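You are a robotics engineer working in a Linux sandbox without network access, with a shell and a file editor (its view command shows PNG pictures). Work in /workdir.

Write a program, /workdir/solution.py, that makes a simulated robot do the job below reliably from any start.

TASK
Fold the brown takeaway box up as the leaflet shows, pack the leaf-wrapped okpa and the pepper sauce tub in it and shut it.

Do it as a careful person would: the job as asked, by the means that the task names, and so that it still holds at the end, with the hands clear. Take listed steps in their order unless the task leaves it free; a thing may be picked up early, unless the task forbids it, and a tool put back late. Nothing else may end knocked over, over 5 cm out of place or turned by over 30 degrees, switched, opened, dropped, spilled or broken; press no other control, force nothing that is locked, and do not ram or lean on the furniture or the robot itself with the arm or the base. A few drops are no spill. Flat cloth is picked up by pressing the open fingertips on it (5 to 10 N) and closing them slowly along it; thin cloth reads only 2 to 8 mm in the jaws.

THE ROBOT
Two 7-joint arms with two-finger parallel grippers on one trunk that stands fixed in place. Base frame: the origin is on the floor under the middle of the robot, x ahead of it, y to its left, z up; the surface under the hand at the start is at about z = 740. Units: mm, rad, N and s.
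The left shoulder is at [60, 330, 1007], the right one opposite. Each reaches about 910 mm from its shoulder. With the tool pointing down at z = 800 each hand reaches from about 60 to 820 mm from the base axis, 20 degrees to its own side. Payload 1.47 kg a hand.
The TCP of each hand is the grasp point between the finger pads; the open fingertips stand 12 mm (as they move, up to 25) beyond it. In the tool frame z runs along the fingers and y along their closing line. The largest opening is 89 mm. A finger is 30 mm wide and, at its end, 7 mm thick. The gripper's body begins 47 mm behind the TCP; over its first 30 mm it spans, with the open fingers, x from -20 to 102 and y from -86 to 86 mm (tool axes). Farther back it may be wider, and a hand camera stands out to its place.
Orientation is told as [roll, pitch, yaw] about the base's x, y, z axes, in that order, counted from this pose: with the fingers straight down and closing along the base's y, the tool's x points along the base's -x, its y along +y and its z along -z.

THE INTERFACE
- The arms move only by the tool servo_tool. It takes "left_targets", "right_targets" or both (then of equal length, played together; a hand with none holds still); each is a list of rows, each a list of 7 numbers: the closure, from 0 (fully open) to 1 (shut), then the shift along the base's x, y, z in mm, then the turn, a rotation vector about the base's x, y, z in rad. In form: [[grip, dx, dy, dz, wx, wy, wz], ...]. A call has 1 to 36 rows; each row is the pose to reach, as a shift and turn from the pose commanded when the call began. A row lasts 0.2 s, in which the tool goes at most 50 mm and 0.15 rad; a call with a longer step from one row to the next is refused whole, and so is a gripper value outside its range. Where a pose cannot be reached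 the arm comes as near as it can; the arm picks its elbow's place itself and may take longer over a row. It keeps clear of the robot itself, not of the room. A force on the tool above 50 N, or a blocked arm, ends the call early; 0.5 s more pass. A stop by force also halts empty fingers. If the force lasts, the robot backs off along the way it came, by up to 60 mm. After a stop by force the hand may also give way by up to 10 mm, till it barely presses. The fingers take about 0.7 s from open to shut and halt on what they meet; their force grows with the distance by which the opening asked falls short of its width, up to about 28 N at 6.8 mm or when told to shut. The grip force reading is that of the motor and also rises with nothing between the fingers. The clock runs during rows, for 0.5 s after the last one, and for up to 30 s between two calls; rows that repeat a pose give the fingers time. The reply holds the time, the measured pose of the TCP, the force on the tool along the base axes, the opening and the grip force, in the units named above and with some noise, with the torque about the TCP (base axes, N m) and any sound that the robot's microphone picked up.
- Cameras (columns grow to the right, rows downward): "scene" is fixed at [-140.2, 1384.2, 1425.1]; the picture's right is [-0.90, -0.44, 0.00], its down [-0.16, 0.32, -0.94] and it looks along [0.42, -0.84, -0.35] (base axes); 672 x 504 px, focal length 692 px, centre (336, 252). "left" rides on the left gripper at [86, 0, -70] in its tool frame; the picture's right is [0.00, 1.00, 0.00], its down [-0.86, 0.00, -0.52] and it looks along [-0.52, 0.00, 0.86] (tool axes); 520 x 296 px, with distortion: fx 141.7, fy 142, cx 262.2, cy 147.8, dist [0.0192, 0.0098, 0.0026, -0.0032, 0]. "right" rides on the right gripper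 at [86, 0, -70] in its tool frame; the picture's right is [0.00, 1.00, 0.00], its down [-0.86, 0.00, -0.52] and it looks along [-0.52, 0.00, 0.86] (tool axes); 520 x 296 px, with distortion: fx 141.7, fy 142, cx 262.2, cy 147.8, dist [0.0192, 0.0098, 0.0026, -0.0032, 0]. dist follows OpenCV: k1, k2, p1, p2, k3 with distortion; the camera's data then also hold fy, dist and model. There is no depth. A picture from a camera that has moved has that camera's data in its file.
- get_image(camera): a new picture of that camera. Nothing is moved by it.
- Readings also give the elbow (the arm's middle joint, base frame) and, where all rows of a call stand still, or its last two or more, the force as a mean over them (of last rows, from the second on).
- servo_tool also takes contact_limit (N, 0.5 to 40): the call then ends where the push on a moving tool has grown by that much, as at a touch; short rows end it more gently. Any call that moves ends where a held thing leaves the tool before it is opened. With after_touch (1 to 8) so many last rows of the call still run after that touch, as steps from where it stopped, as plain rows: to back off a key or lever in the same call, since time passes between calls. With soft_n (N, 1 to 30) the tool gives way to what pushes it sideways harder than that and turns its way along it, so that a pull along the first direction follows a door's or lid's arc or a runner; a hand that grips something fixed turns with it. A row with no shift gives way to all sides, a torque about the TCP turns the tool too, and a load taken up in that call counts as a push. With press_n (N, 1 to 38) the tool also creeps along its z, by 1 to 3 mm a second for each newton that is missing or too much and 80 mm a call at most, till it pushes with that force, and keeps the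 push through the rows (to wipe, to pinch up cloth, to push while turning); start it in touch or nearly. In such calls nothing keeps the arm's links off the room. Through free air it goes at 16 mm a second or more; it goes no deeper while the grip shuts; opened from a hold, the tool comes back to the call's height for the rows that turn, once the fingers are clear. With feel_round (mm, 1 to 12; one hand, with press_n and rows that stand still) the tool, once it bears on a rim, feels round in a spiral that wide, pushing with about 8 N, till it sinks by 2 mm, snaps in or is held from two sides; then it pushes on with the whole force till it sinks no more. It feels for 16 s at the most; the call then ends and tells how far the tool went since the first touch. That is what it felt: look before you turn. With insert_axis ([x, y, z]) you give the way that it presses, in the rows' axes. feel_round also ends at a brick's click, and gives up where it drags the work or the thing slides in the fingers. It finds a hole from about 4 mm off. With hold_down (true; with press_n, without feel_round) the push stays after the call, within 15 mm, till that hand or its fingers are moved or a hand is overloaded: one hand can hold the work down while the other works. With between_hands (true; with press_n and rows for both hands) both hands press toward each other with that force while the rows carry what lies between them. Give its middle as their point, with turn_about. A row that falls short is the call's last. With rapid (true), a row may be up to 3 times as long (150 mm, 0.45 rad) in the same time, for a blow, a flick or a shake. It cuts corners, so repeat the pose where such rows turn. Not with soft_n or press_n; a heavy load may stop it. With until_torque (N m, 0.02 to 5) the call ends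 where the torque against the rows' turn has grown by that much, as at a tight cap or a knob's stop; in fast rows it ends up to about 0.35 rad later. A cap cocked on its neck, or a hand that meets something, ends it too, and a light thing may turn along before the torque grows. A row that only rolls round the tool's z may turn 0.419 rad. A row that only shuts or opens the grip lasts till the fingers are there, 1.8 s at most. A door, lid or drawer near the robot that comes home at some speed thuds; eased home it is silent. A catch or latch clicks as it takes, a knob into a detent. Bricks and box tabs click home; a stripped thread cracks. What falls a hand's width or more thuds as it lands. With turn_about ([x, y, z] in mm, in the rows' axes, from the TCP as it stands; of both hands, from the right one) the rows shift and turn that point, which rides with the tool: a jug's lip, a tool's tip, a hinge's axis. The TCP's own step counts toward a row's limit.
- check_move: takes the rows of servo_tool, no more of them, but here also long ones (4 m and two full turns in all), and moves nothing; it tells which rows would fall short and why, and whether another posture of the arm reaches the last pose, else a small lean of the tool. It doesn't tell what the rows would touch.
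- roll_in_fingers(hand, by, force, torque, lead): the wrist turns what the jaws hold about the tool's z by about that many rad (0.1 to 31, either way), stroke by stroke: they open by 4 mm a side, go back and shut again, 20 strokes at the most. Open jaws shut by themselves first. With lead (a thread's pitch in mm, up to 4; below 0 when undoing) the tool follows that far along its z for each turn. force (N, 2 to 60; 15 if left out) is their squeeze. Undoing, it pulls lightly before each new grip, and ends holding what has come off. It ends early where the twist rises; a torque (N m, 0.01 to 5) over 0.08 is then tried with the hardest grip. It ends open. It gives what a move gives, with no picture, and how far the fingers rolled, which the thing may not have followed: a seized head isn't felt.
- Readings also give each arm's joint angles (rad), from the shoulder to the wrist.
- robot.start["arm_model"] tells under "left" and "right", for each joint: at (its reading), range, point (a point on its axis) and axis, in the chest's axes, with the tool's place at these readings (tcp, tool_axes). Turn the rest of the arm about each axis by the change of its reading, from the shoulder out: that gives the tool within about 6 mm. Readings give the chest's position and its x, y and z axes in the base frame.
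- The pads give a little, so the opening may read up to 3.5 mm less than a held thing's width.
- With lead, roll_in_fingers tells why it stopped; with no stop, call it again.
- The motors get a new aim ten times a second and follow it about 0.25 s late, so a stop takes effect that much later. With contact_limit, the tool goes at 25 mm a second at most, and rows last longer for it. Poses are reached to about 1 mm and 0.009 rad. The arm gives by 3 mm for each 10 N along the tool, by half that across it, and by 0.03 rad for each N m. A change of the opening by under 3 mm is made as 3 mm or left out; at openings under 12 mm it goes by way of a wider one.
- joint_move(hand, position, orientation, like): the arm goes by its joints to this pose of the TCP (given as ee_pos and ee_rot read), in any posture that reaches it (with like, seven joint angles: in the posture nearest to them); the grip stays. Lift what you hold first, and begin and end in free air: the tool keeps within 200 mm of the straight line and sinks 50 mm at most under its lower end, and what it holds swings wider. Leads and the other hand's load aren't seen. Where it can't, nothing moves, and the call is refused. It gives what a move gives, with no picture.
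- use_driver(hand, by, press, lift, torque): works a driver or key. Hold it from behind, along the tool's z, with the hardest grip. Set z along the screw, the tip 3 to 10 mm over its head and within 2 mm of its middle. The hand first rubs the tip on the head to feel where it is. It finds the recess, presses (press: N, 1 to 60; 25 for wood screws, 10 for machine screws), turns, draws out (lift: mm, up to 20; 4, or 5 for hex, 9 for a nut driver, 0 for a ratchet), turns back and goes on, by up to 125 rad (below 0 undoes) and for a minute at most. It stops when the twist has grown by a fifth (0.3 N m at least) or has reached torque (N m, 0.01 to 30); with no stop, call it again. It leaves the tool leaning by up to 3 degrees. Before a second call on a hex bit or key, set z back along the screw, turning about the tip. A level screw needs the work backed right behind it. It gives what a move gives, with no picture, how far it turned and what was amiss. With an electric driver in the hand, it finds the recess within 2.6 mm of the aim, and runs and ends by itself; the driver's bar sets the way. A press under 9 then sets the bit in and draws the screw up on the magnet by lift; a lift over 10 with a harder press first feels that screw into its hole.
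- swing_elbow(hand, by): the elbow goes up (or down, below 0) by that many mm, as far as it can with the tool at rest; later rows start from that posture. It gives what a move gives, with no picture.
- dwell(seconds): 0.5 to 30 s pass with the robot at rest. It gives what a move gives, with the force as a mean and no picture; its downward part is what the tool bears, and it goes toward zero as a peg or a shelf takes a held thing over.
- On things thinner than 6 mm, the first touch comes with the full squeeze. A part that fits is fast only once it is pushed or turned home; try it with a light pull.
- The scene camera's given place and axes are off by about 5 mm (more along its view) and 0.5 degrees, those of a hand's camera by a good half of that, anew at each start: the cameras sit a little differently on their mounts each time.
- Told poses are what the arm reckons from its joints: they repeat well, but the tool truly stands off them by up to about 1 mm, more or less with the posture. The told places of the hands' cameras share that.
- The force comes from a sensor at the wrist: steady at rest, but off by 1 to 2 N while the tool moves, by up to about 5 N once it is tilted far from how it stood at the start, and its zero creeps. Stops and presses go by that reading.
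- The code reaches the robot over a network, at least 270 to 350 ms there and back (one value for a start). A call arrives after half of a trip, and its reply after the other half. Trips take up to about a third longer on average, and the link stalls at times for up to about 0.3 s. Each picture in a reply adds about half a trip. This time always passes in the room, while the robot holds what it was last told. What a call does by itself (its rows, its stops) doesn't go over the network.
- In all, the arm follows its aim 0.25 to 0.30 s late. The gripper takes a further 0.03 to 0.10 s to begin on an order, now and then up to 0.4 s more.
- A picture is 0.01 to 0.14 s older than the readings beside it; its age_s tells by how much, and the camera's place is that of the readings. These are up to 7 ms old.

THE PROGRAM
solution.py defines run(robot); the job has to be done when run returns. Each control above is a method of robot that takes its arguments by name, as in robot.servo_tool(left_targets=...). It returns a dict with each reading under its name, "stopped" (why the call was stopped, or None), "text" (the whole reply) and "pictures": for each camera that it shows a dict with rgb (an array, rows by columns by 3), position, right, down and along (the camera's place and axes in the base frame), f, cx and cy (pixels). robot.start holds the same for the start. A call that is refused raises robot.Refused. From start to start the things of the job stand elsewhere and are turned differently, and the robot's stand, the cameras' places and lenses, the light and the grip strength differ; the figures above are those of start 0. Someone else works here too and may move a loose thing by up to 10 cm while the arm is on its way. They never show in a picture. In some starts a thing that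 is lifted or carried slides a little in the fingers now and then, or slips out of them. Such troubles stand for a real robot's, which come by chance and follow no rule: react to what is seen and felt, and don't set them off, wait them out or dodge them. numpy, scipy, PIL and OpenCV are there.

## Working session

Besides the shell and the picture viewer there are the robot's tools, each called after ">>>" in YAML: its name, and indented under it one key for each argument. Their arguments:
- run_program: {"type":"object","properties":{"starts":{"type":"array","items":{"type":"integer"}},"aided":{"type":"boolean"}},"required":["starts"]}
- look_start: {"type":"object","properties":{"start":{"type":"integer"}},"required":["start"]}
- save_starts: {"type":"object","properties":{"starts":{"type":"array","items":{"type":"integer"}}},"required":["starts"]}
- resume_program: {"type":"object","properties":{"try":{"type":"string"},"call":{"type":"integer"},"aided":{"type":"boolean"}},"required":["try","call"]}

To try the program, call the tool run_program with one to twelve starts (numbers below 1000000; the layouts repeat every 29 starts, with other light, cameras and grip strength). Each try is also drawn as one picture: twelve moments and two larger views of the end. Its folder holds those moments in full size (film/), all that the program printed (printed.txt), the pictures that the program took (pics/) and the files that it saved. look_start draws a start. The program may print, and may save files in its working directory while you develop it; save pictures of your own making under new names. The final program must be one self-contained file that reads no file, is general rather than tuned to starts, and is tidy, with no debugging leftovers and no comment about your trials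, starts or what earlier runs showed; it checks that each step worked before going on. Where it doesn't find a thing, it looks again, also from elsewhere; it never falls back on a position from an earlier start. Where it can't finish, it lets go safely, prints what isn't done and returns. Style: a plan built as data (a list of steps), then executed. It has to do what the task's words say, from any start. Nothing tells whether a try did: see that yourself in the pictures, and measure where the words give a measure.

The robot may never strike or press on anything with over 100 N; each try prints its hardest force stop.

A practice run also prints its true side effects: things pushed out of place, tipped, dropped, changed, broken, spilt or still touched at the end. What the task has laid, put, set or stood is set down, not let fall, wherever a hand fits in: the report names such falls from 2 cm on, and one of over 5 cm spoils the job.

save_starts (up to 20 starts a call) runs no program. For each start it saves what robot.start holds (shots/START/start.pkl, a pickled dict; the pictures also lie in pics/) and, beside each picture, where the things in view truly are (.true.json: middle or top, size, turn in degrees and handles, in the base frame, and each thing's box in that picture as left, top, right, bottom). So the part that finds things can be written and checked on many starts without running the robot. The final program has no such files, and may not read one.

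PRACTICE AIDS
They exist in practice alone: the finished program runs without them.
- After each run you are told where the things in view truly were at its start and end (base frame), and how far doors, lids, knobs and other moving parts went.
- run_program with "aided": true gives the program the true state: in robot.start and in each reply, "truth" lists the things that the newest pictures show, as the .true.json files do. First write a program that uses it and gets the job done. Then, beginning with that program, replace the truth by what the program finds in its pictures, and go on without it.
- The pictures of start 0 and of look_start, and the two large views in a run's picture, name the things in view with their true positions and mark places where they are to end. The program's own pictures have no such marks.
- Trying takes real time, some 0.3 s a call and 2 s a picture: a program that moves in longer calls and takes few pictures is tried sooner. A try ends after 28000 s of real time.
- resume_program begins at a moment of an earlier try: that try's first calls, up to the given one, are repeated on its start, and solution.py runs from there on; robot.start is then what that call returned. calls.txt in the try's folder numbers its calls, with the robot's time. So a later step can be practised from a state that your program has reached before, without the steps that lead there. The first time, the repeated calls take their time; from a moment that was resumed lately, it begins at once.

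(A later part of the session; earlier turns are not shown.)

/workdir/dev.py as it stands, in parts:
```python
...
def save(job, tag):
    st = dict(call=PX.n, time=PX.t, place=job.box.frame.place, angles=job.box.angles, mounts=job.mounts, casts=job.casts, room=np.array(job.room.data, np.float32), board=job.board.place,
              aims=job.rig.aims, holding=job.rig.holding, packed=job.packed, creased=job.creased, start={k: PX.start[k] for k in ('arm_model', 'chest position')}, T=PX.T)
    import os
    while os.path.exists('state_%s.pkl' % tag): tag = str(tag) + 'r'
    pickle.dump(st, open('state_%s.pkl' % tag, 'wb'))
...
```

View /workdir/v/packed092.png

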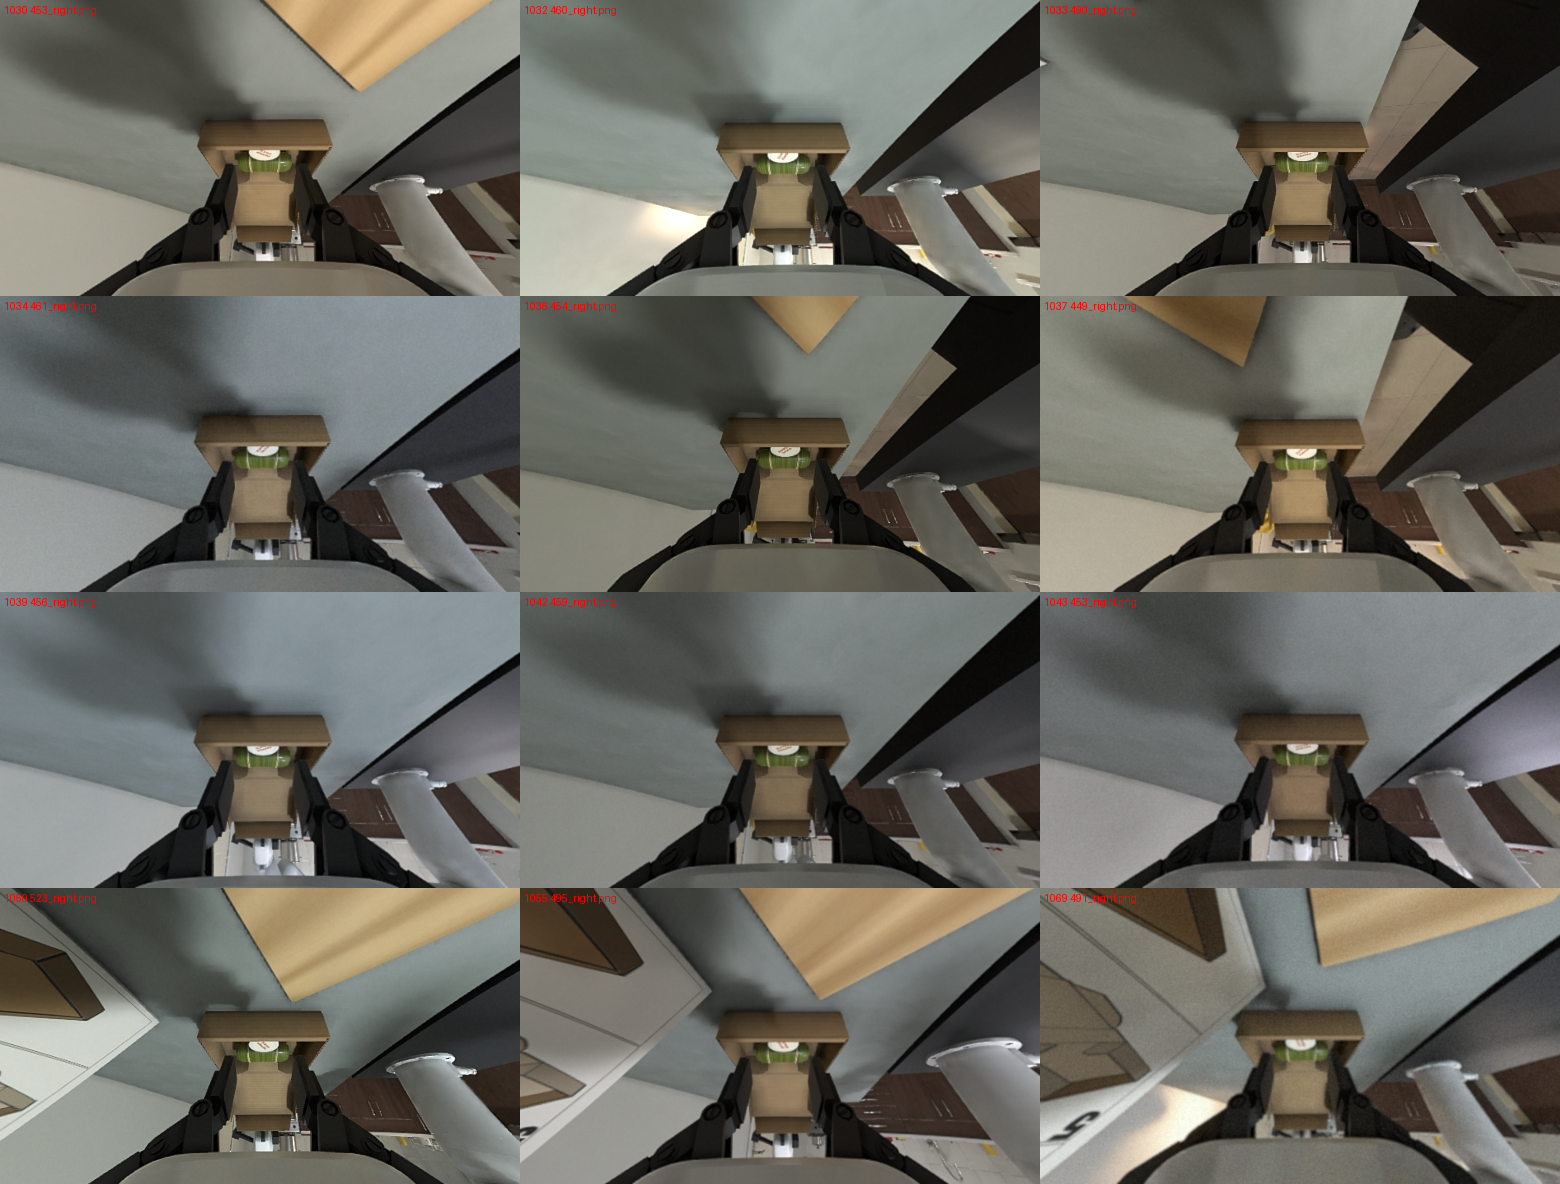

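```bash
cd /workdir; cat > /tmp/m.py <<'E'
import glob,os
from PIL import Image, ImageDraw
ds=sorted(glob.glob('runs/092*'))
W,H=520,296
im=Image.new('RGB',(W*3,H*4))
for i,d in enumerate(ds):
    p=sorted(glob.glob(d+'/pics/*_left.png'))[-1]
    a=Image.open(p).convert('RGB')
    ImageDraw.Draw(a).text((4,4),d[-4:]+' '+os.path.basename(p),fill=(255,0,0))
    im.paste(a,((i%3)*W,(i//3)*H))
im.save('/workdir/v/end092.png')
E
python3 /tmp/m.py; ls runs/092_start1033/film; sed -n 425,475p runs/092_start1033/calls.txt | cut -c1-220; grep -n "does not go down" -B45 -A25 solution.py
```

```text
00_0s.png
01_38s.png
02_76s.png
03_121s.png
04_175s.png
05_259s.png
06_410s.png
07_571s.png
08_747s.png
09_874s.png
10_1022s.png
11_1142s.png
425 1048.7 s servo_tool
426 1054.7 s servo_tool
427 1056.5 s servo_tool
428 1058.6 s servo_tool
429 1063.4 s joint_move
430 1065.1 s servo_tool
431 1065.5 s get_image
432 1068.3 s joint_move
433 1070.9 s joint_move
434 1072.6 s servo_tool
435 1072.9 s get_image
436 1073.4 s get_image
437 1078.3 s servo_tool
438 1086.4 s servo_tool
439 1088.5 s servo_tool
440 1091.0 s servo_tool
441 1092.7 s servo_tool
442 1099.0 s servo_tool
443 1102.5 s servo_tool
444 1103.8 s servo_tool
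445 1107.3 s servo_tool
446 1109.9 s servo_tool
447 1119.8 s dwell
448 1121.6 s servo_tool
449 1123.5 s servo_tool
450 1127.1 s joint_move
451 1128.7 s servo_tool
452 1129.1 s get_image
453 1133.3 s joint_move
454 1135.8 s servo_tool
455 1140.5 s joint_move
456 1142.2 s servo_tool
1463-
1464-    def squeeze(self, job):
1465-        """Shut the jaws, and anew with another opening till the force is within the food's range."""
1466-        gap, (least, most) = self.food.squeeze, self.food.grip
1467-        for _ in range(4):
1468-            job.rig.grip(self.hand, 58, gap + 5, gap)
1469-            force = job.rig.reading[f'{self.hand}_finger_force']
1470-            if least < force < most or not self.holds(job):
1471-                break
1472-            gap += np.clip((force - (least + most) / 2) / 2.3, -1.5, 2)
1473-
1474-    def holds(self, job):
1475-        return job.rig.aims[self.hand][6] + 0.6 < job.rig.pose(self.hand)[6] < 60
1476-
1477-    def carry(self, job, pose):
1478-        """Take the food over the walls to this place."""
1479-        here = job.rig.aims[self.hand]
1480-        for end in (here, opened(pose, here[6])):
1481-            if self.holds(job):
1482-                job.rig.go({self.hand: shifted(end, (TABLE + self.food.lift - end[2]) * Z)}, step=20, turn=5, wait=1)
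1483-        if not self.holds(job):
1484-            raise Failed(f'the {self.food.name} is not in the fingers')
1485-
1486-    def lower(self, job):
1487-        """Go down till the food lies flat; if it stands on one end, give way as it tips. Gives whether it lies."""
1488-        rig, hand = job.rig, self.hand
1489-        for touch in (dict(contact_limit=5), dict(contact_limit=9, soft_n=1.5), dict(contact_limit=9, soft_n=1)):
1490-            rig.go({hand: resting_on(rig.aims[hand], 2)}, step=3, **touch)
1491-            rig.settle(hand)
1492-            if rig.pose(hand)[2] < TABLE + BOARD_TOP + 13:
1493-                return True
1494-        return False
1495-
1496-    def release(self, job):
1497-        job.rig.grip(self.hand, 61)
1498-        job.rig.withdraw(self.hand, self.HIGH)
1499-
1500-    def deliver(self, job):
1501-        """Bring what the jaws hold into the tray, or else back to where it lay."""
1502-        origin = job.rig.aims[self.hand]
1503-        try:
1504-            self.carry(job, self.over_berth(job.box.frame, 0))
1505-            job.look(self.hand)
1506-            self.carry(job, self.over_berth(job.box.frame, 0))
1507-            if not self.lower(job):
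1508:                raise Failed(f'the {self.food.name} does not go down into the box')
1509-        except Failed:
1510-            self.carry(job, origin)
1511-            self.lower(job)
1512-            self.release(job)
1513-            raise
1514-        self.release(job)
1515-
1516-    def run(self, job):
1517-        job.make_room(self.hand, [self.over_berth(job.box.frame, self.HIGH)])
1518-        place = job.seek(self.food)
1519-        if not job.note_packed(self.food, place):
1520-            self.reach_for(job, place)
1521-            self.squeeze(job)
1522-            self.deliver(job)
1523-            job.check_packed(self.food)
1524-
1525-
1526-def packings(food, yaws):
1527-    """The ways to pack this food: at the back of the tray, or at its front if the back is taken."""
1528-    return lambda job: [Pack(food, -30 if sum(job.packed.values()) > 0 else 30, yaw) for yaw in yaws]
1529-
1530-
1531-def on_lid(back, lid, along, off=0):
1532-    """The point (u, w) this far along the lid and off it to the inside, with back wall and lid at these angles."""
1533-    return [END, CARD / 2] + WALL * cs(back) + along * cs(back + lid) + off * cs(back + lid + 90)
```

View /workdir/v/end092.png

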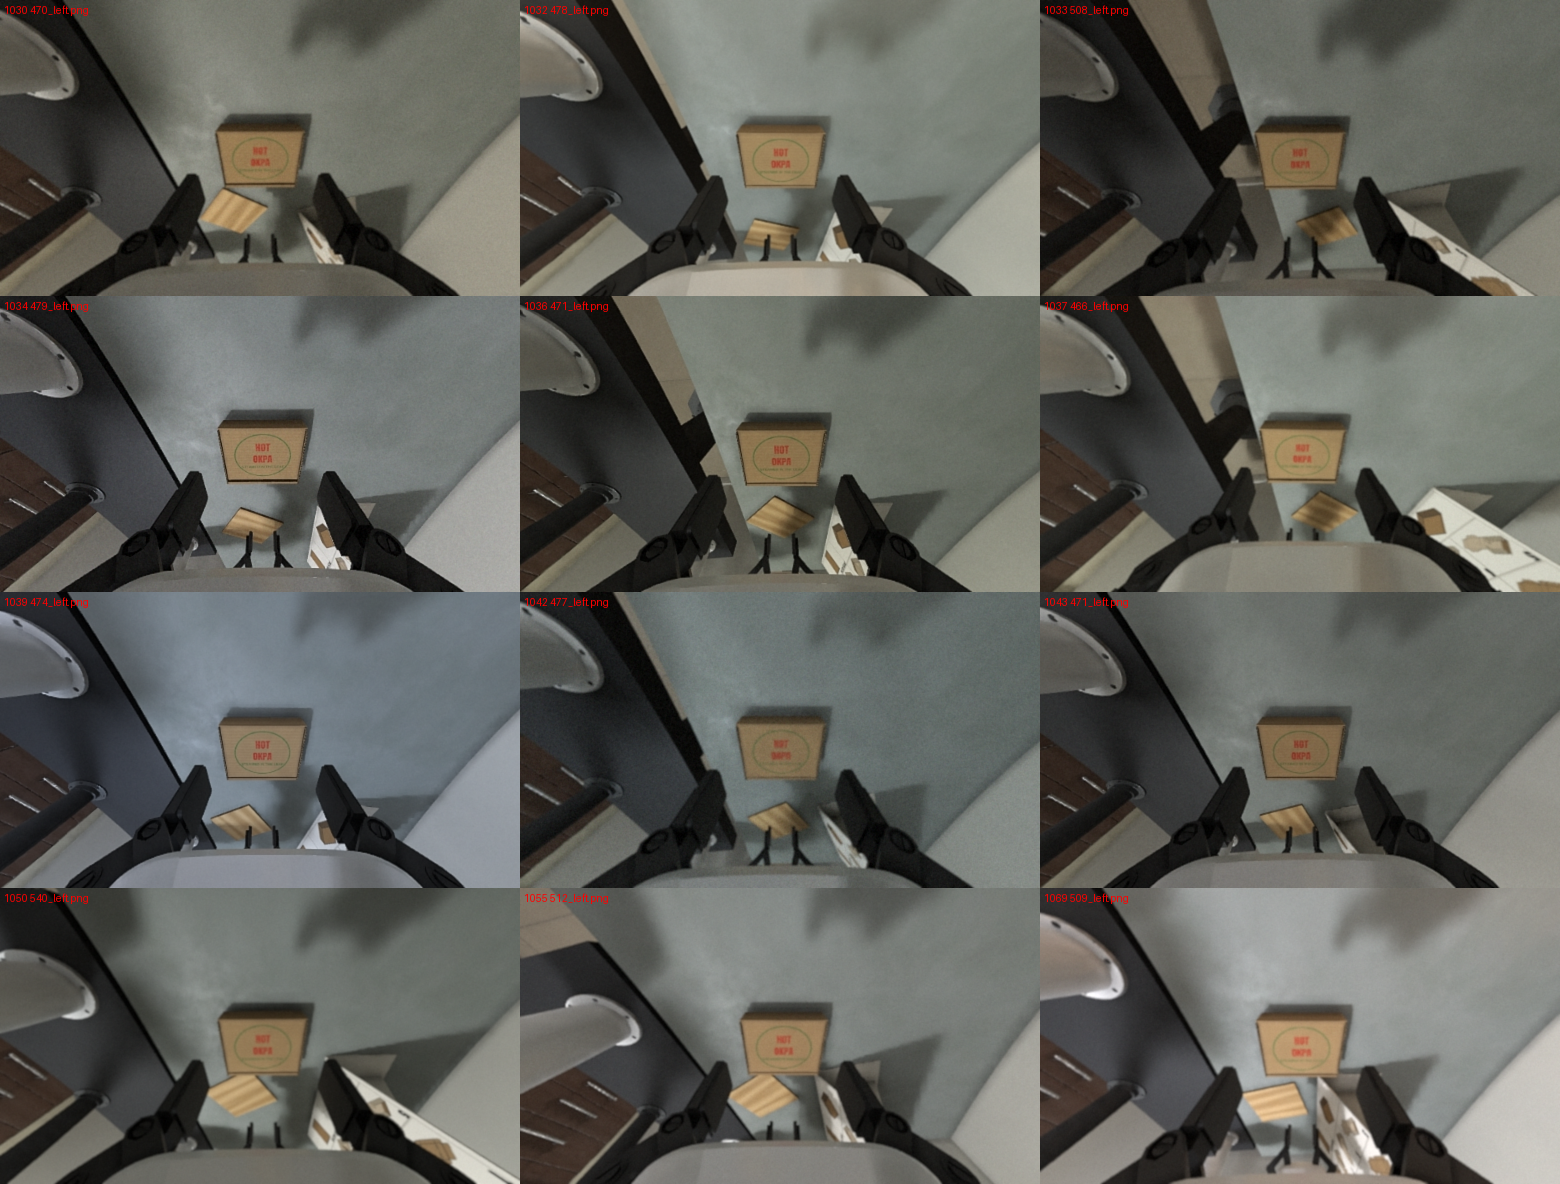

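View /workdir/runs/092_start1033/film.png

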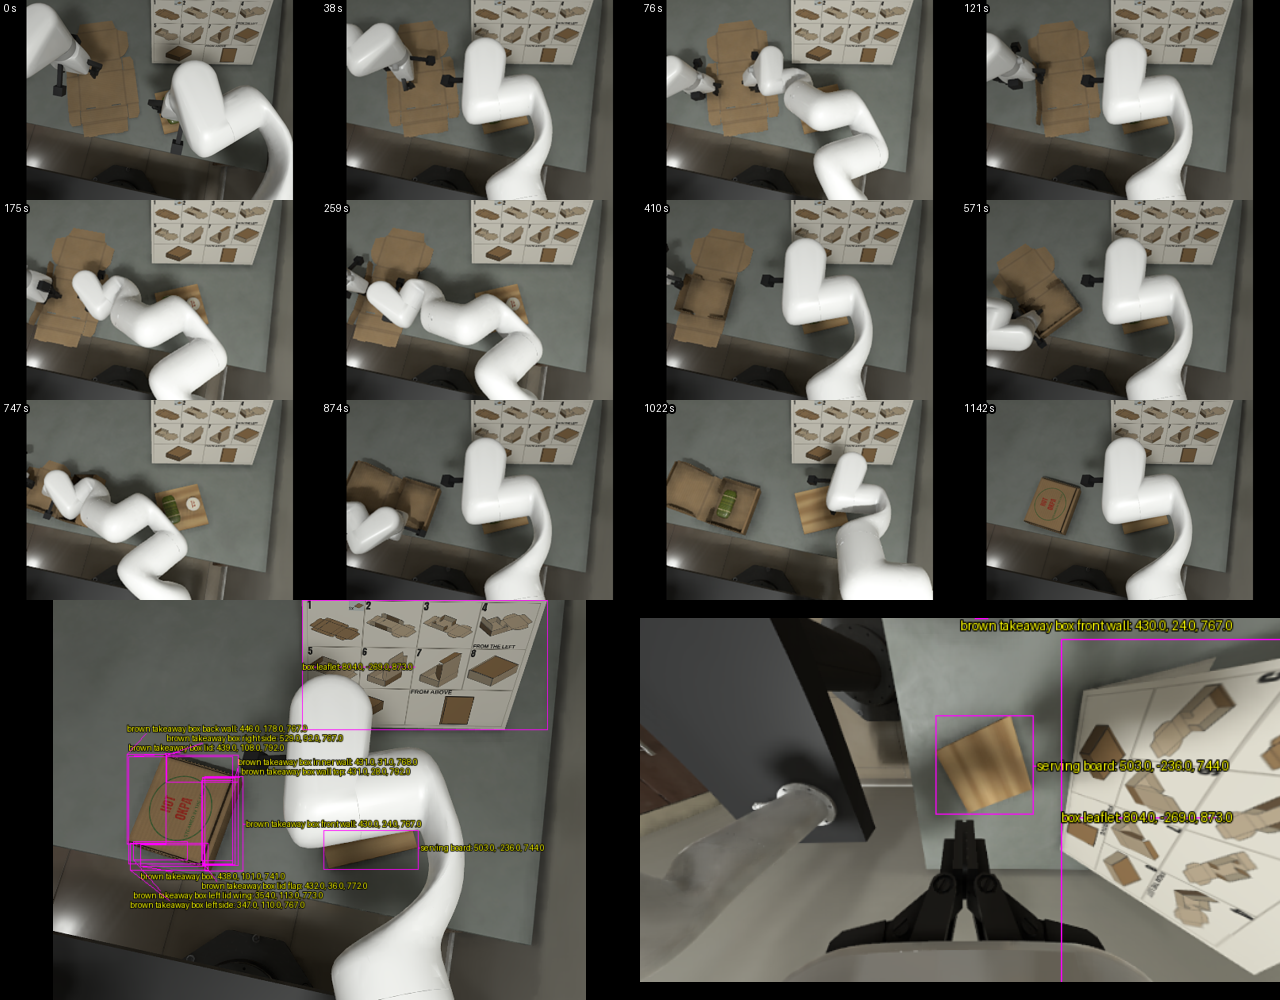

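```bash
cd /workdir; cat > /tmp/m.py <<'E'
import glob,os
from PIL import Image, ImageDraw
ps=sorted(glob.glob('runs/092_start1033/pics/*.png'))
ps=[p for p in ps if 'right' in p or 'left' in p][-18:-2]
W,H=520,296
im=Image.new('RGB',(W*4,H*4))
for i,p in enumerate(ps):
    a=Image.open(p).convert('RGB')
    ImageDraw.Draw(a).text((4,4),os.path.basename(p),fill=(255,0,0))
    im.paste(a,((i%4)*W,(i//4)*H))
im.save('/workdir/v/r1033.png')
E
python3 /tmp/m.py
```

```text
(no output)
```

View /workdir/v/r1033.png

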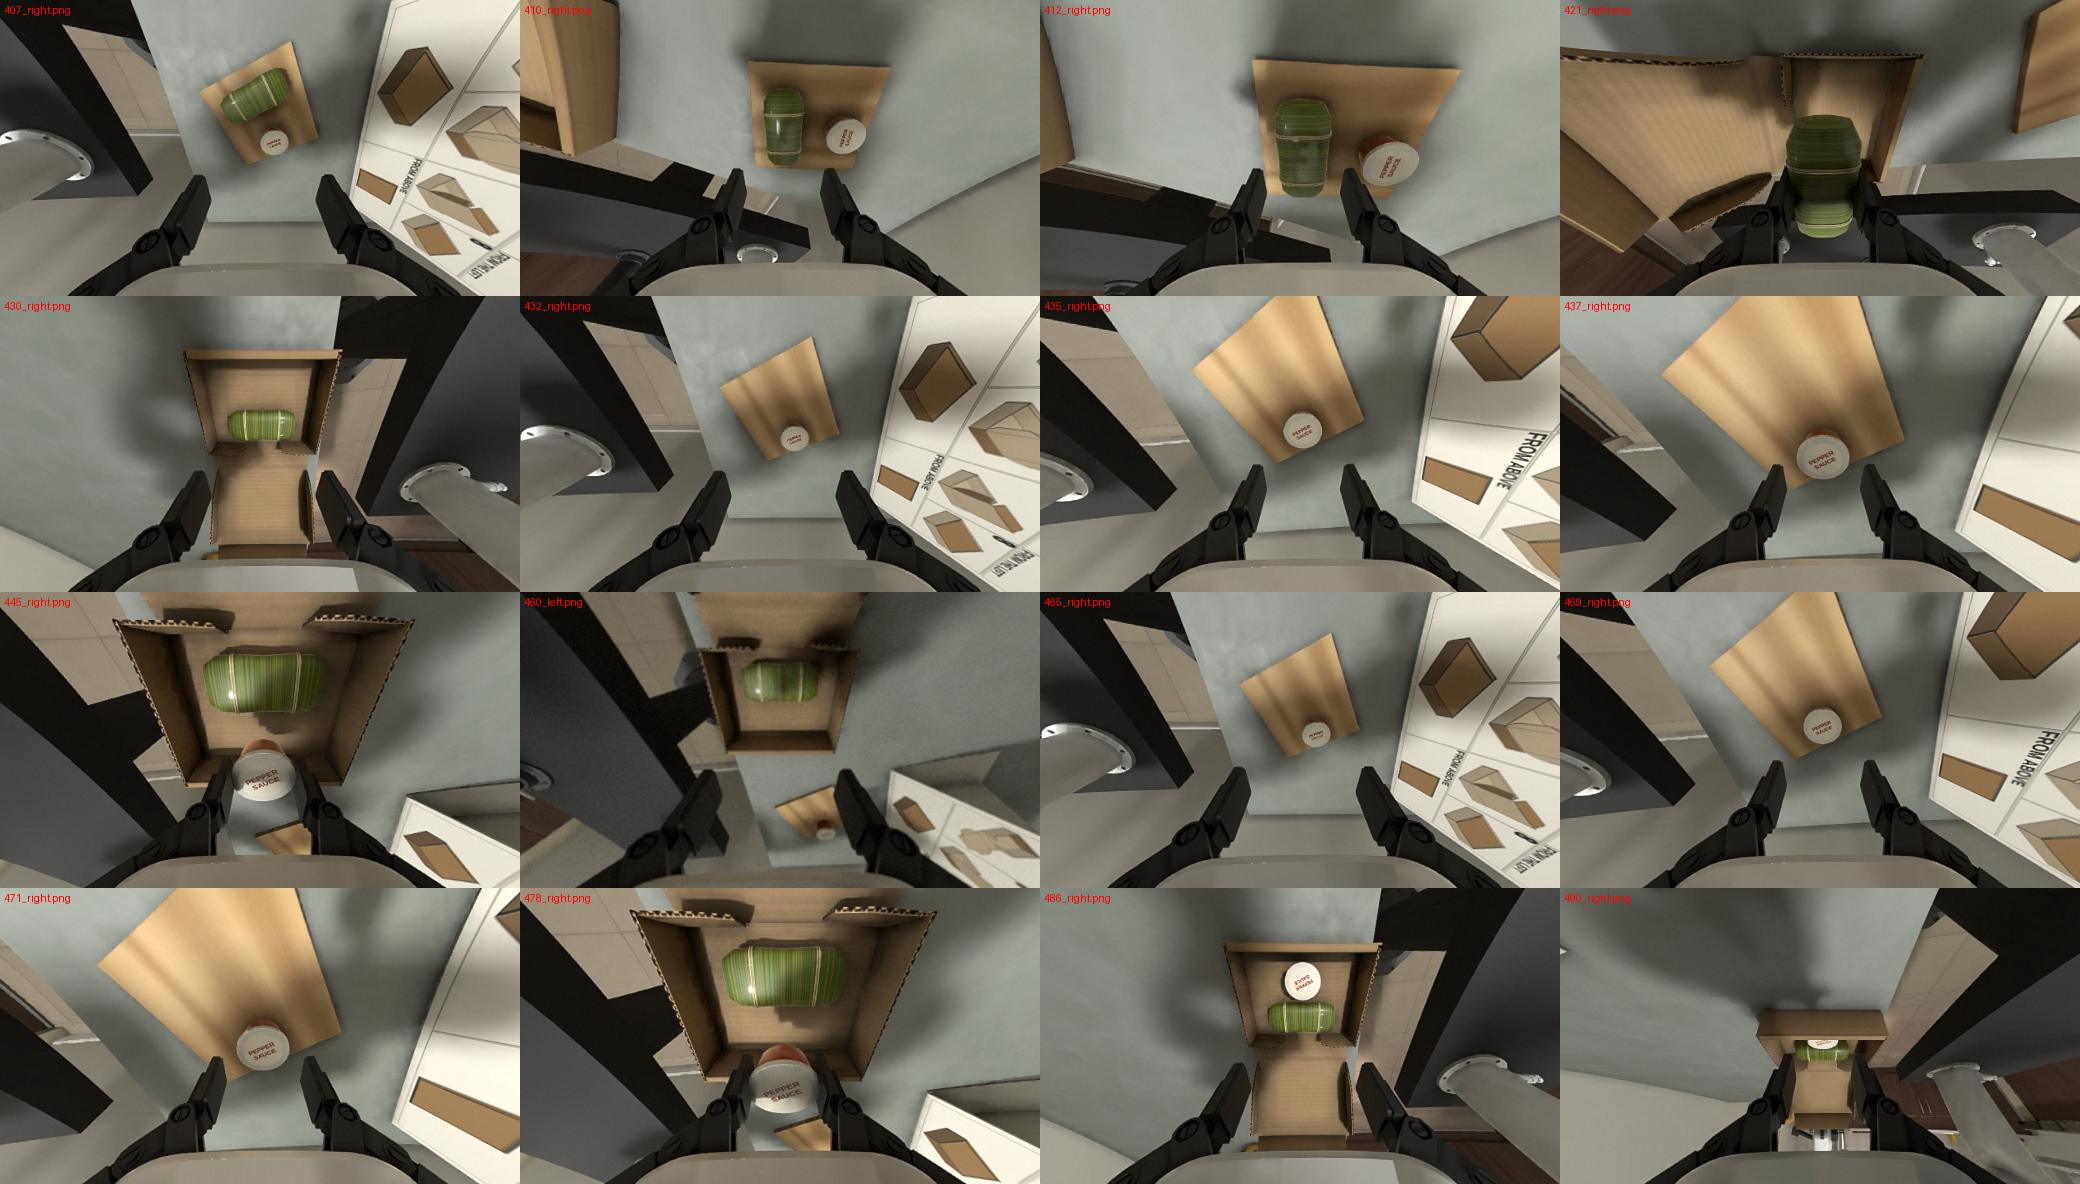

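>>> run_program:
  starts: [1102,1103,1104,1105,1106,1107,1109,1110,1111,1112,1114,1115]
  aided: false

```text
start 1102: the program ran to its end; ended at 1043 s after 429 calls; force stops 0; side effects: none; picture: runs/093_start1102/film.png
truly, at the start (base frame, mm): brown takeaway box middle [492.0, 151.0, 741.0], turned -81.0 degrees; leaf-wrapped okpa middle [509.0, -133.0, 765.0], turned -100.0 degrees; brown takeaway box inside top [494.0, 151.0, 743.0], turned -81.0 degrees; pepper sauce tub middle [424.0, -113.0, 764.0], turned -103.0 degrees; brown takeaway box left side middle [474.0, 266.0, 741.0], turned to 0.0 degrees (shut 90.0, open 0.0); brown takeaway box left front ear middle [373.0, 249.0, 741.0], turned to -0.0 degrees (shut 90.0, open 0.0); brown takeaway box left back ear middle [574.0, 282.0, 741.0], turned to 0.0 degrees (shut 90.0, open 0.0); serving board middle [468.0, -123.0, 744.0], turned -103.0 degrees; brown takeaway box front wall middle [392.0, 134.0, 741.0], turned to -0.0 degrees (shut 90.0, open 0.0); brown takeaway box back wall middle [593.0, 167.0, 741.0], turned to -0.0 degrees (shut 90.0, open 0.0); brown takeaway box wall top middle [364.0, 130.0, 741.0], turned to -0.0 degrees (shut 90.0, open 0.0); brown takeaway box inner wall middle [336.0, 125.0, 741.0], turned to -0.0 degrees (shut 90.0, open 0.0); brown takeaway box right front ear middle [410.0, 19.0, 741.0], turned to -0.0 degrees (shut 90.0, open 0.0); brown takeaway box left lid wing middle [674.0, 288.0, 741.0], turned to 0.0 degrees (shut 90.0, open 0.0); brown takeaway box right side middle [511.0, 36.0, 741.0], turned to 0.0 degrees (shut 90.0, open 0.0); brown takeaway box lid middle [688.0, 182.0, 741.0], turned to 0.0 degrees (shut 90.0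, open 0.0)
truly, at the end (base frame, mm): brown takeaway box middle [437.0, 107.0, 741.0], turned -6.0 degrees; serving board middle [468.0, -123.0, 744.0], turned -103.0 degrees; brown takeaway box wall top middle [429.0, 33.0, 792.0], turned to 86.5 degrees (shut 90.0, open 0.0); brown takeaway box front wall middle [429.0, 30.0, 767.0], turned to 89.4 degrees (shut 90.0, open 0.0); brown takeaway box inner wall middle [430.0, 37.0, 767.0], turned to 92.6 degrees (shut 90.0, open 0.0); box leaflet middle [732.0, -274.0, 873.0], turned -94.0 degrees; brown takeaway box lid middle [437.0, 114.0, 791.0], turned to 92.6 degrees (shut 90.0, open 0.0); brown takeaway box back wall middle [444.0, 184.0, 767.0], turned to 87.5 degrees (shut 90.0, open 0.0); brown takeaway box right side middle [528.0, 97.0, 767.0], turned to 89.5 degrees (shut 90.0, open 0.0); brown takeaway box left back ear middle [381.0, 186.0, 767.0], turned to 89.4 degrees (shut 90.0, open 0.0); brown takeaway box left lid wing middle [352.0, 119.0, 772.0], turned to 94.0 degrees (shut 90.0, open 0.0); brown takeaway box left side middle [345.0, 116.0, 767.0], turned to 89.5 degrees (shut 90.0, open 0.0)
truly, parts that move: brown takeaway box left side turns from 90 (shut) to 0 (open) degrees: 0 at the start, 0 to 145.1 on the way, 89.5 at the end; brown takeaway box left front ear turns from 90 (shut) to 0 (open) degrees: -0 at the start, -25 to 148.8 on the way, 89.6 at the end; brown takeaway box left back ear turns from 90 (shut) to 0 (open) degrees: 0 at the start, -25 to 154 on the way, 89.4 at the end; brown takeaway box front wall turns from 90 (shut) to 0 (open) degrees: -0 at the start, -0.1 to 90.5 on the way, 89.4 at the end; brown takeaway box back wall turns from 90 (shut) to 0 (open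) degrees: -0 at the start, -0.1 to 90.5 on the way, 87.5 at the end; brown takeaway box wall top turns from 90 (shut) to 0 (open) degrees: -0 at the start, -0 to 87.9 on the way, 86.5 at the end; brown takeaway box inner wall turns from 90 (shut) to 0 (open) degrees: -0 at the start, -0 to 130.4 on the way, 92.6 at the end; brown takeaway box right front ear turns from 90 (shut) to 0 (open) degrees: -0 at the start, -23.3 to 150.7 on the way, 89.6 at the end

start 1103: the program ran to its end; ended at 1050 s after 429 calls; force stops 0; side effects: none; picture: runs/093_start1103/film.png
truly, at the start (base frame, mm): brown takeaway box middle [605.0, 176.0, 741.0], turned 31.0 degrees; leaf-wrapped okpa middle [551.0, -208.0, 765.0], turned -132.0 degrees; brown takeaway box inside top [604.0, 178.0, 743.0], turned 31.0 degrees; pepper sauce tub middle [490.0, -146.0, 764.0], turned -135.0 degrees; serving board middle [522.0, -178.0, 744.0], turned -135.0 degrees; brown takeaway box left back ear middle [452.0, 202.0, 741.0], turned to 0.0 degrees (shut 90.0, open 0.0); brown takeaway box left lid wing middle [409.0, 293.0, 741.0], turned to 0.0 degrees (shut 90.0, open 0.0); brown takeaway box left side middle [505.0, 115.0, 741.0], turned to 0.0 degrees (shut 90.0, open 0.0); brown takeaway box back wall middle [551.0, 263.0, 741.0], turned to -0.0 degrees (shut 90.0, open 0.0); brown takeaway box lid middle [501.0, 346.0, 741.0], turned to 0.0 degrees (shut 90.0, open 0.0); brown takeaway box left front ear middle [559.0, 28.0, 741.0], turned to -0.0 degrees (shut 90.0, open 0.0); box leaflet middle [821.0, -198.0, 873.0], turned -106.0 degrees; brown takeaway box lid flap middle [453.0, 424.0, 741.0], turned to 0.0 degrees (shut 90.0, open 0.0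); brown takeaway box right lid wing middle [590.0, 404.0, 741.0], turned to 0.0 degrees (shut 90.0, open 0.0); brown takeaway box right back ear middle [651.0, 324.0, 741.0], turned to 0.0 degrees (shut 90.0, open 0.0); brown takeaway box inner wall middle [687.0, 42.0, 741.0], turned to -0.0 degrees (shut 90.0, open 0.0)
truly, at the end (base frame, mm): brown takeaway box middle [438.0, 103.0, 741.0], turned -5.0 degrees; serving board middle [522.0, -178.0, 744.0], turned -135.0 degrees; brown takeaway box wall top middle [431.0, 30.0, 792.0], turned to 86.2 degrees (shut 90.0, open 0.0); brown takeaway box front wall middle [431.0, 26.0, 767.0], turned to 89.4 degrees (shut 90.0, open 0.0); brown takeaway box lid flap middle [432.0, 38.0, 773.0], turned to 87.7 degrees (shut 90.0, open 0.0); brown takeaway box lid middle [439.0, 110.0, 792.0], turned to 91.9 degrees (shut 90.0, open 0.0); brown takeaway box right side middle [530.0, 94.0, 767.0], turned to 89.3 degrees (shut 90.0, open 0.0); brown takeaway box back wall middle [446.0, 180.0, 767.0], turned to 87.4 degrees (shut 90.0, open 0.0); brown takeaway box left lid wing middle [354.0, 114.0, 773.0], turned to 96.4 degrees (shut 90.0, open 0.0); brown takeaway box left side middle [347.0, 111.0, 767.0], turned to 89.3 degrees (shut 90.0, open 0.0); box leaflet middle [821.0, -198.0, 873.0], turned -106.0 degrees; yellow t-shirt middle [700.0, 744.0, 775.0], its own corners (two of the hem, then the upper outer ends) [[695.0, 663.0, 742.0], [677.0, 739.0, 741.0], [798.0, 760.0, 741.0], [627.0, 683.0, 743.0]], the middle of its top edge [753.0, 836.0, 742.0], 17% lying open
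truly, parts that move: brown takeaway box left back ear turns from 90 (shut) to 0 (open) degrees: 0 at the start, -16.3 to 147.3 on the way, 89.4 at the end; brown takeaway box left lid wing turns from 90 (shut) to 0 (open) degrees: 0 at the start, 0 to 161.8 on the way, 96.4 at the end; brown takeaway box left side turns from 90 (shut) to 0 (open) degrees: 0 at the start, 0 to 142 on the way, 89.3 at the end; brown takeaway box back wall turns from 90 (shut) to 0 (open) degrees: -0 at the start, -0.8 to 90.5 on the way, 87.4 at the end; brown takeaway box lid turns from 90 (shut) to 0 (open) degrees: 0 at the start, -0.6 to 92 on the way, 91.9 at the end; brown takeaway box left front ear turns from 90 (shut) to 0 (open) degrees: -0 at the start, -16.3 to 148.4 on the way, 89.6 at the end; brown takeaway box lid flap turns from 90 (shut) to 0 (open) degrees: 0 at the start, 0 to 125.3 on the way, 87.7 at the end; brown takeaway box right lid wing turns from 90 (shut) to 0 (open) degrees: 0 at the start, 0 to 158.4 on the way, 94.3 at the end

start 1104: the program ran to its end; ended at 1062 s after 420 calls; force stops 0; side effects: none; picture: runs/093_start1104/film.png
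truly, at the start (base frame, mm): brown takeaway box middle [504.0, 182.0, 741.0], turned -65.0 degrees; leaf-wrapped okpa middle [459.0, -139.0, 765.0], turned 66.0 degrees; brown takeaway box inside top [506.0, 182.0, 743.0], turned -65.0 degrees; pepper sauce tub middle [537.0, -179.0, 764.0], turned 63.0 degrees; serving board middle [497.0, -158.0, 744.0], turned 63.0 degrees; brown takeaway box left front ear middle [362.0, 244.0, 741.0], turned to -0.0 degrees (shut 90.0, open 0.0); brown takeaway box left side middle [455.0, 288.0, 741.0], turned to 0.0 degrees (shut 90.0, open 0.0); brown takeaway box front wall middle [412.0, 139.0, 741.0], turned to -0.0 degrees (shut 90.0, open 0.0); brown takeaway box right front ear middle [460.0, 33.0, 741.0], turned to -0.0 degrees (shut 90.0, open 0.0); brown takeaway box wall top middle [386.0, 127.0, 741.0], turned to -0.0 degrees (shut 90.0, open 0.0); brown takeaway box inner wall middle [361.0, 115.0, 741.0], turned to -0.0 degrees (shut 90.0, open 0.0); brown takeaway box left back ear middle [547.0, 330.0, 741.0], turned to 0.0 degrees (shut 90.0, open 0.0); brown takeaway box right side middle [553.0, 76.0, 741.0], turned to 0.0 degrees (shut 90.0, open 0.0); brown takeaway box back wall middle [596.0, 224.0, 741.0], turned to -0.0 degrees (shut 90.0, open 0.0); box leaflet middle [780.0, -200.0, 873.0], turned -90.0 degrees; brown takeaway box left lid wing middle [642.0, 363.0, 741.0], turned to 0.0 degrees (shut 90.0, open 0.0)
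truly, at the end (base frame, mm): serving board middle [497.0, -158.0, 744.0], turned 63.0 degrees; brown takeaway box wall top middle [428.0, 25.0, 792.0], turned to 85.8 degrees (shut 90.0, open 0.0); brown takeaway box front wall middle [428.0, 22.0, 767.0], turned to 89.4 degrees (shut 90.0, open 0.0); brown takeaway box lid flap middle [429.0, 33.0, 774.0], turned to 88.1 degrees (shut 90.0, open 0.0); brown takeaway box inner wall middle [429.0, 29.0, 767.0], turned to 93.3 degrees (shut 90.0, open 0.0); brown takeaway box lid middle [437.0, 105.0, 793.0], turned to 91.4 degrees (shut 90.0, open 0.0); brown takeaway box right side middle [527.0, 89.0, 767.0], turned to 89.3 degrees (shut 90.0, open 0.0); box leaflet middle [780.0, -200.0, 873.0], turned -90.0 degrees; brown takeaway box back wall middle [444.0, 175.0, 767.0], turned to 87.4 degrees (shut 90.0, open 0.0); brown takeaway box left lid wing middle [351.0, 110.0, 774.0], turned to 95.2 degrees (shut 90.0, open 0.0); brown takeaway box left side middle [345.0, 107.0, 767.0], turned to 89.3 degrees (shut 90.0, open 0.0)
truly, parts that move: brown takeaway box left front ear turns from 90 (shut) to 0 (open) degrees: -0 at the start, -22.2 to 148.4 on the way, 89.6 at the end; brown takeaway box left side turns from 90 (shut) to 0 (open) degrees: 0 at the start, 0 to 144.1 on the way, 89.3 at the end; brown takeaway box front wall turns from 90 (shut) to 0 (open) degrees: -0 at the start, -0.2 to 90.5 on the way, 89.4 at the end; brown takeaway box right front ear turns from 90 (shut) to 0 (open) degrees: -0 at the start, -23.6 to 149.1 on the way, 89.6 at the end; brown takeaway box wall top turns from 90 (shut) to 0 (open) degrees: -0 at the start, -0 to 88.4 on the way, 85.8 at the end; brown takeaway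 box inner wall turns from 90 (shut) to 0 (open) degrees: -0 at the start, -0 to 128 on the way, 93.3 at the end; brown takeaway box left back ear turns from 90 (shut) to 0 (open) degrees: 0 at the start, -22.2 to 149.4 on the way, 89.4 at the end; brown takeaway box right side turns from 90 (shut) to 0 (open) degrees: 0 at the start, 0 to 144.6 on the way, 89.3 at the end

start 1105: the program ran to its end; ended at 1029 s after 417 calls; force stops 0; side effects: none; picture: runs/093_start1105/film.png
truly, at the start (base frame, mm): brown takeaway box middle [533.0, 140.0, 741.0], turned -50.0 degrees; leaf-wrapped okpa middle [466.0, -154.0, 765.0], turned -109.0 degrees; brown takeaway box inside top [534.0, 142.0, 743.0], turned -50.0 degrees; pepper sauce tub middle [386.0, -121.0, 764.0], turned -112.0 degrees; serving board middle [427.0, -138.0, 744.0], turned -112.0 degrees; brown takeaway box left side middle [459.0, 230.0, 741.0], turned to 0.0 degrees (shut 90.0, open 0.0); brown takeaway box left back ear middle [537.0, 295.0, 741.0], turned to 0.0 degrees (shut 90.0, open 0.0); brown takeaway box left front ear middle [380.0, 165.0, 741.0], turned to -0.0 degrees (shut 90.0, open 0.0); brown takeaway box back wall middle [612.0, 205.0, 741.0], turned to -0.0 degrees (shut 90.0, open 0.0); brown takeaway box front wall middle [455.0, 76.0, 741.0], turned to -0.0 degrees (shut 90.0, open 0.0); brown takeaway box wall top middle [433.0, 58.0, 741.0], turned to -0.0 degrees (shut 90.0, open 0.0); brown takeaway box right front ear middle [528.0, -15.0, 741.0], turned to -0.0 degrees (shut 90.0, open 0.0); brown takeaway box left lid wing middle [621.0, 351.0, 741.0], turned to 0.0 degrees (shut 90.0, open 0.0); brown takeaway box inner wall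 middle [411.0, 40.0, 741.0], turned to -0.0 degrees (shut 90.0, open 0.0); brown takeaway box lid middle [686.0, 267.0, 741.0], turned to 0.0 degrees (shut 90.0, open 0.0); brown takeaway box right side middle [607.0, 51.0, 741.0], turned to 0.0 degrees (shut 90.0, open 0.0)
truly, at the end (base frame, mm): serving board middle [427.0, -138.0, 744.0], turned -112.0 degrees; brown takeaway box wall top middle [430.0, 29.0, 792.0], turned to 86.6 degrees (shut 90.0, open 0.0); brown takeaway box front wall middle [430.0, 26.0, 767.0], turned to 89.4 degrees (shut 90.0, open 0.0); brown takeaway box inner wall middle [430.0, 33.0, 767.0], turned to 92.6 degrees (shut 90.0, open 0.0); brown takeaway box lid middle [438.0, 109.0, 793.0], turned to 91.6 degrees (shut 90.0, open 0.0); brown takeaway box right side middle [529.0, 93.0, 767.0], turned to 89.4 degrees (shut 90.0, open 0.0); brown takeaway box back wall middle [445.0, 179.0, 767.0], turned to 87.4 degrees (shut 90.0, open 0.0); box leaflet middle [792.0, -225.0, 873.0], turned -100.0 degrees; brown takeaway box left side middle [346.0, 111.0, 767.0], turned to 89.4 degrees (shut 90.0, open 0.0); yellow t-shirt middle [650.0, 744.0, 775.0], its own corners (two of the hem, then the upper outer ends) [[645.0, 664.0, 742.0], [627.0, 739.0, 741.0], [748.0, 761.0, 741.0], [577.0, 684.0, 743.0]], the middle of its top edge [702.0, 836.0, 742.0], 17% lying open
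truly, parts that move: brown takeaway box left side turns from 90 (shut) to 0 (open) degrees: 0 at the start, 0 to 144.6 on the way, 89.4 at the end; brown takeaway box left back ear turns from 90 (shut) to 0 (open) degrees: 0 at the start, -23.4 to 151.8 on the way, 89.4 at the end; brown takeaway box left front ear turns from 90 (shut) to 0 (open) degrees: -0 at the start, -23.4 to 148.2 on the way, 89.6 at the end; brown takeaway box back wall turns from 90 (shut) to 0 (open) degrees: -0 at the start, -0.4 to 90.5 on the way, 87.4 at the end; brown takeaway box front wall turns from 90 (shut) to 0 (open) degrees: -0 at the start, -0.2 to 90.5 on the way, 89.4 at the end; brown takeaway box wall top turns from 90 (shut) to 0 (open) degrees: -0 at the start, -0 to 88 on the way, 86.6 at the end; brown takeaway box right front ear turns from 90 (shut) to 0 (open) degrees: -0 at the start, -18.7 to 151.1 on the way, 89.6 at the end; brown takeaway box left lid wing turns from 90 (shut) to 0 (open) degrees: 0 at the start, 0 to 159.9 on the way, 95.1 at the end

start 1106: the program ran to its end; ended at 1028 s after 414 calls; force stops 0; side effects: none; picture: runs/093_start1106/film.png
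truly, at the start (base frame, mm): brown takeaway box middle [435.0, 120.0, 741.0], turned -30.0 degrees; leaf-wrapped okpa middle [437.0, -304.0, 765.0], turned -127.0 degrees; brown takeaway box inside top [436.0, 121.0, 743.0], turned -30.0 degrees; pepper sauce tub middle [370.0, -248.0, 764.0], turned -130.0 degrees; serving board middle [405.0, -277.0, 744.0], turned -130.0 degrees; brown takeaway box back wall middle [486.0, 208.0, 741.0], turned to -0.0 degrees (shut 90.0, open 0.0); brown takeaway box left side middle [334.0, 178.0, 741.0], turned to 0.0 degrees (shut 90.0, open 0.0); brown takeaway box front wall middle [384.0, 32.0, 741.0], turned to -0.0 degrees (shut 90.0, open 0.0); brown takeaway box right side middle [536.0, 61.0, 741.0], turned to 0.0 degrees (shut 90.0, open 0.0); brown takeaway box left back ear middle [385.0, 266.0, 741.0], turned to 0.0 degrees (shut 90.0, open 0.0); brown takeaway box right front ear middle [484.0, -27.0, 741.0], turned to -0.0 degrees (shut 90.0, open 0.0); brown takeaway box right back ear middle [586.0, 149.0, 741.0], turned to 0.0 degrees (shut 90.0, open 0.0); brown takeaway box wall top middle [369.0, 7.0, 741.0], turned to -0.0 degrees (shut 90.0, open 0.0); box leaflet middle [748.0, -246.0, 873.0], turned -107.0 degrees; brown takeaway box left front ear middle [283.0, 90.0, 741.0], turned to -0.0 degrees (shut 90.0, open 0.0); brown takeaway box inner wall middle [355.0, -17.0, 741.0], turned to -0.0 degrees (shut 90.0, open 0.0)
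truly, at the end (base frame, mm): serving board middle [405.0, -277.0, 744.0], turned -130.0 degrees; brown takeaway box wall top middle [431.0, 33.0, 792.0], turned to 85.5 degrees (shut 90.0, open 0.0); brown takeaway box front wall middle [431.0, 29.0, 767.0], turned to 89.4 degrees (shut 90.0, open 0.0); brown takeaway box lid flap middle [432.0, 41.0, 771.0], turned to 87.1 degrees (shut 90.0, open 0.0); brown takeaway box inner wall middle [432.0, 36.0, 767.0], turned to 93.6 degrees (shut 90.0, open 0.0); yellow t-shirt middle [600.0, 694.0, 775.0], its own corners (two of the hem, then the upper outer ends) [[595.0, 614.0, 742.0], [577.0, 689.0, 741.0], [698.0, 711.0, 741.0], [527.0, 634.0, 743.0]], the middle of its top edge [652.0, 786.0, 742.0], 17% lying open; box leaflet middle [748.0, -246.0, 873.0], turned -107.0 degrees; brown takeaway box lid middle [439.0, 113.0, 791.0], turned to 92.6 degrees (shut 90.0, open 0.0); brown takeaway box back wall middle [446.0, 183.0, 767.0], turned to 87.5 degrees (shut 90.0, open 0.0); brown takeaway box right side middle [530.0, 97.0, 767.0], turned to 89.4 degrees (shut 90.0, open 0.0); brown takeaway box left lid wing middle [354.0, 118.0, 772.0], turned to 95.5 degrees (shut 90.0, open 0.0); brown takeaway box left side middle [347.0, 115.0, 767.0], turned to 89.4 degrees (shut 90.0, open 0.0)
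truly, parts that move: brown takeaway box back wall turns from 90 (shut) to 0 (open) degrees: -0 at the start, -0.5 to 90.5 on the way, 87.5 at the end; brown takeaway box left side turns from 90 (shut) to 0 (open) degrees: 0 at the start, 0 to 144.1 on the way, 89.4 at the end; brown takeaway box front wall turns from 90 (shut) to 0 (open) degrees: -0 at the start, -0.2 to 90.5 on the way, 89.4 at the end; brown takeaway box right side turns from 90 (shut) to 0 (open) degrees: 0 at the start, 0 to 140.8 on the way, 89.4 at the end; brown takeaway box left back ear turns from 90 (shut) to 0 (open) degrees: 0 at the start, -22.1 to 151.6 on the way, 89.4 at the end; brown takeaway box right front ear turns from 90 (shut) to 0 (open) degrees: -0 at the start, -12.9 to 148.3 on the way, 89.6 at the end; brown takeaway box right back ear turns from 90 (shut) to 0 (open) degrees: 0 at the start, -12.9 to 147.7 on the way, 89.4 at the end; brown takeaway box wall top turns from 90 (shut) to 0 (open) degrees: -0 at the start, -0 to 87.2 on the way, 85.5 at the end

start 1107: the program ran to its end; ended at 1006 s after 410 calls; force stops 0; side effects: none; picture: runs/093_start1107/film.png
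truly, at the start (base frame, mm): brown takeaway box middle [537.0, 27.0, 741.0], turned -92.0 degrees; leaf-wrapped okpa middle [465.0, -211.0, 765.0], turned 6.0 degrees; brown takeaway box inside top [539.0, 27.0, 743.0], turned -92.0 degrees; pepper sauce tub middle [469.0, -298.0, 764.0], turned 3.0 degrees; brown takeaway box left front ear middle [438.0, 147.0, 741.0], turned to -0.0 degrees (shut 90.0, open 0.0); brown takeaway box front wall middle [435.0, 31.0, 741.0], turned to -0.0 degrees (shut 90.0, open 0.0); brown takeaway box left side middle [541.0, 144.0, 741.0], turned to 0.0 degrees (shut 90.0, open 0.0); brown takeaway box wall top middle [407.0, 31.0, 741.0], turned to -0.0 degrees (shut 90.0, open 0.0); brown takeaway box inner wall middle [379.0, 32.0, 741.0], turned to -0.0 degrees (shut 90.0, open 0.0); serving board middle [467.0, -253.0, 744.0], turned 3.0 degrees; brown takeaway box left back ear middle [642.0, 141.0, 741.0], turned to 0.0 degrees (shut 90.0, open 0.0); brown takeaway box right front ear middle [431.0, -86.0, 741.0], turned to -0.0 degrees (shut 90.0, open 0.0); brown takeaway box back wall middle [639.0, 24.0, 741.0], turned to -0.0 degrees (shut 90.0, open 0.0); brown takeaway box right side middle [533.0, -89.0, 741.0], turned to 0.0 degrees (shut 90.0, open 0.0); brown takeaway box right back ear middle [635.0, -92.0, 741.0], turned to 0.0 degrees (shut 90.0, open 0.0); brown takeaway box left lid wing middle [742.0, 127.0, 741.0], turned to 0.0 degrees (shut 90.0, open 0.0)
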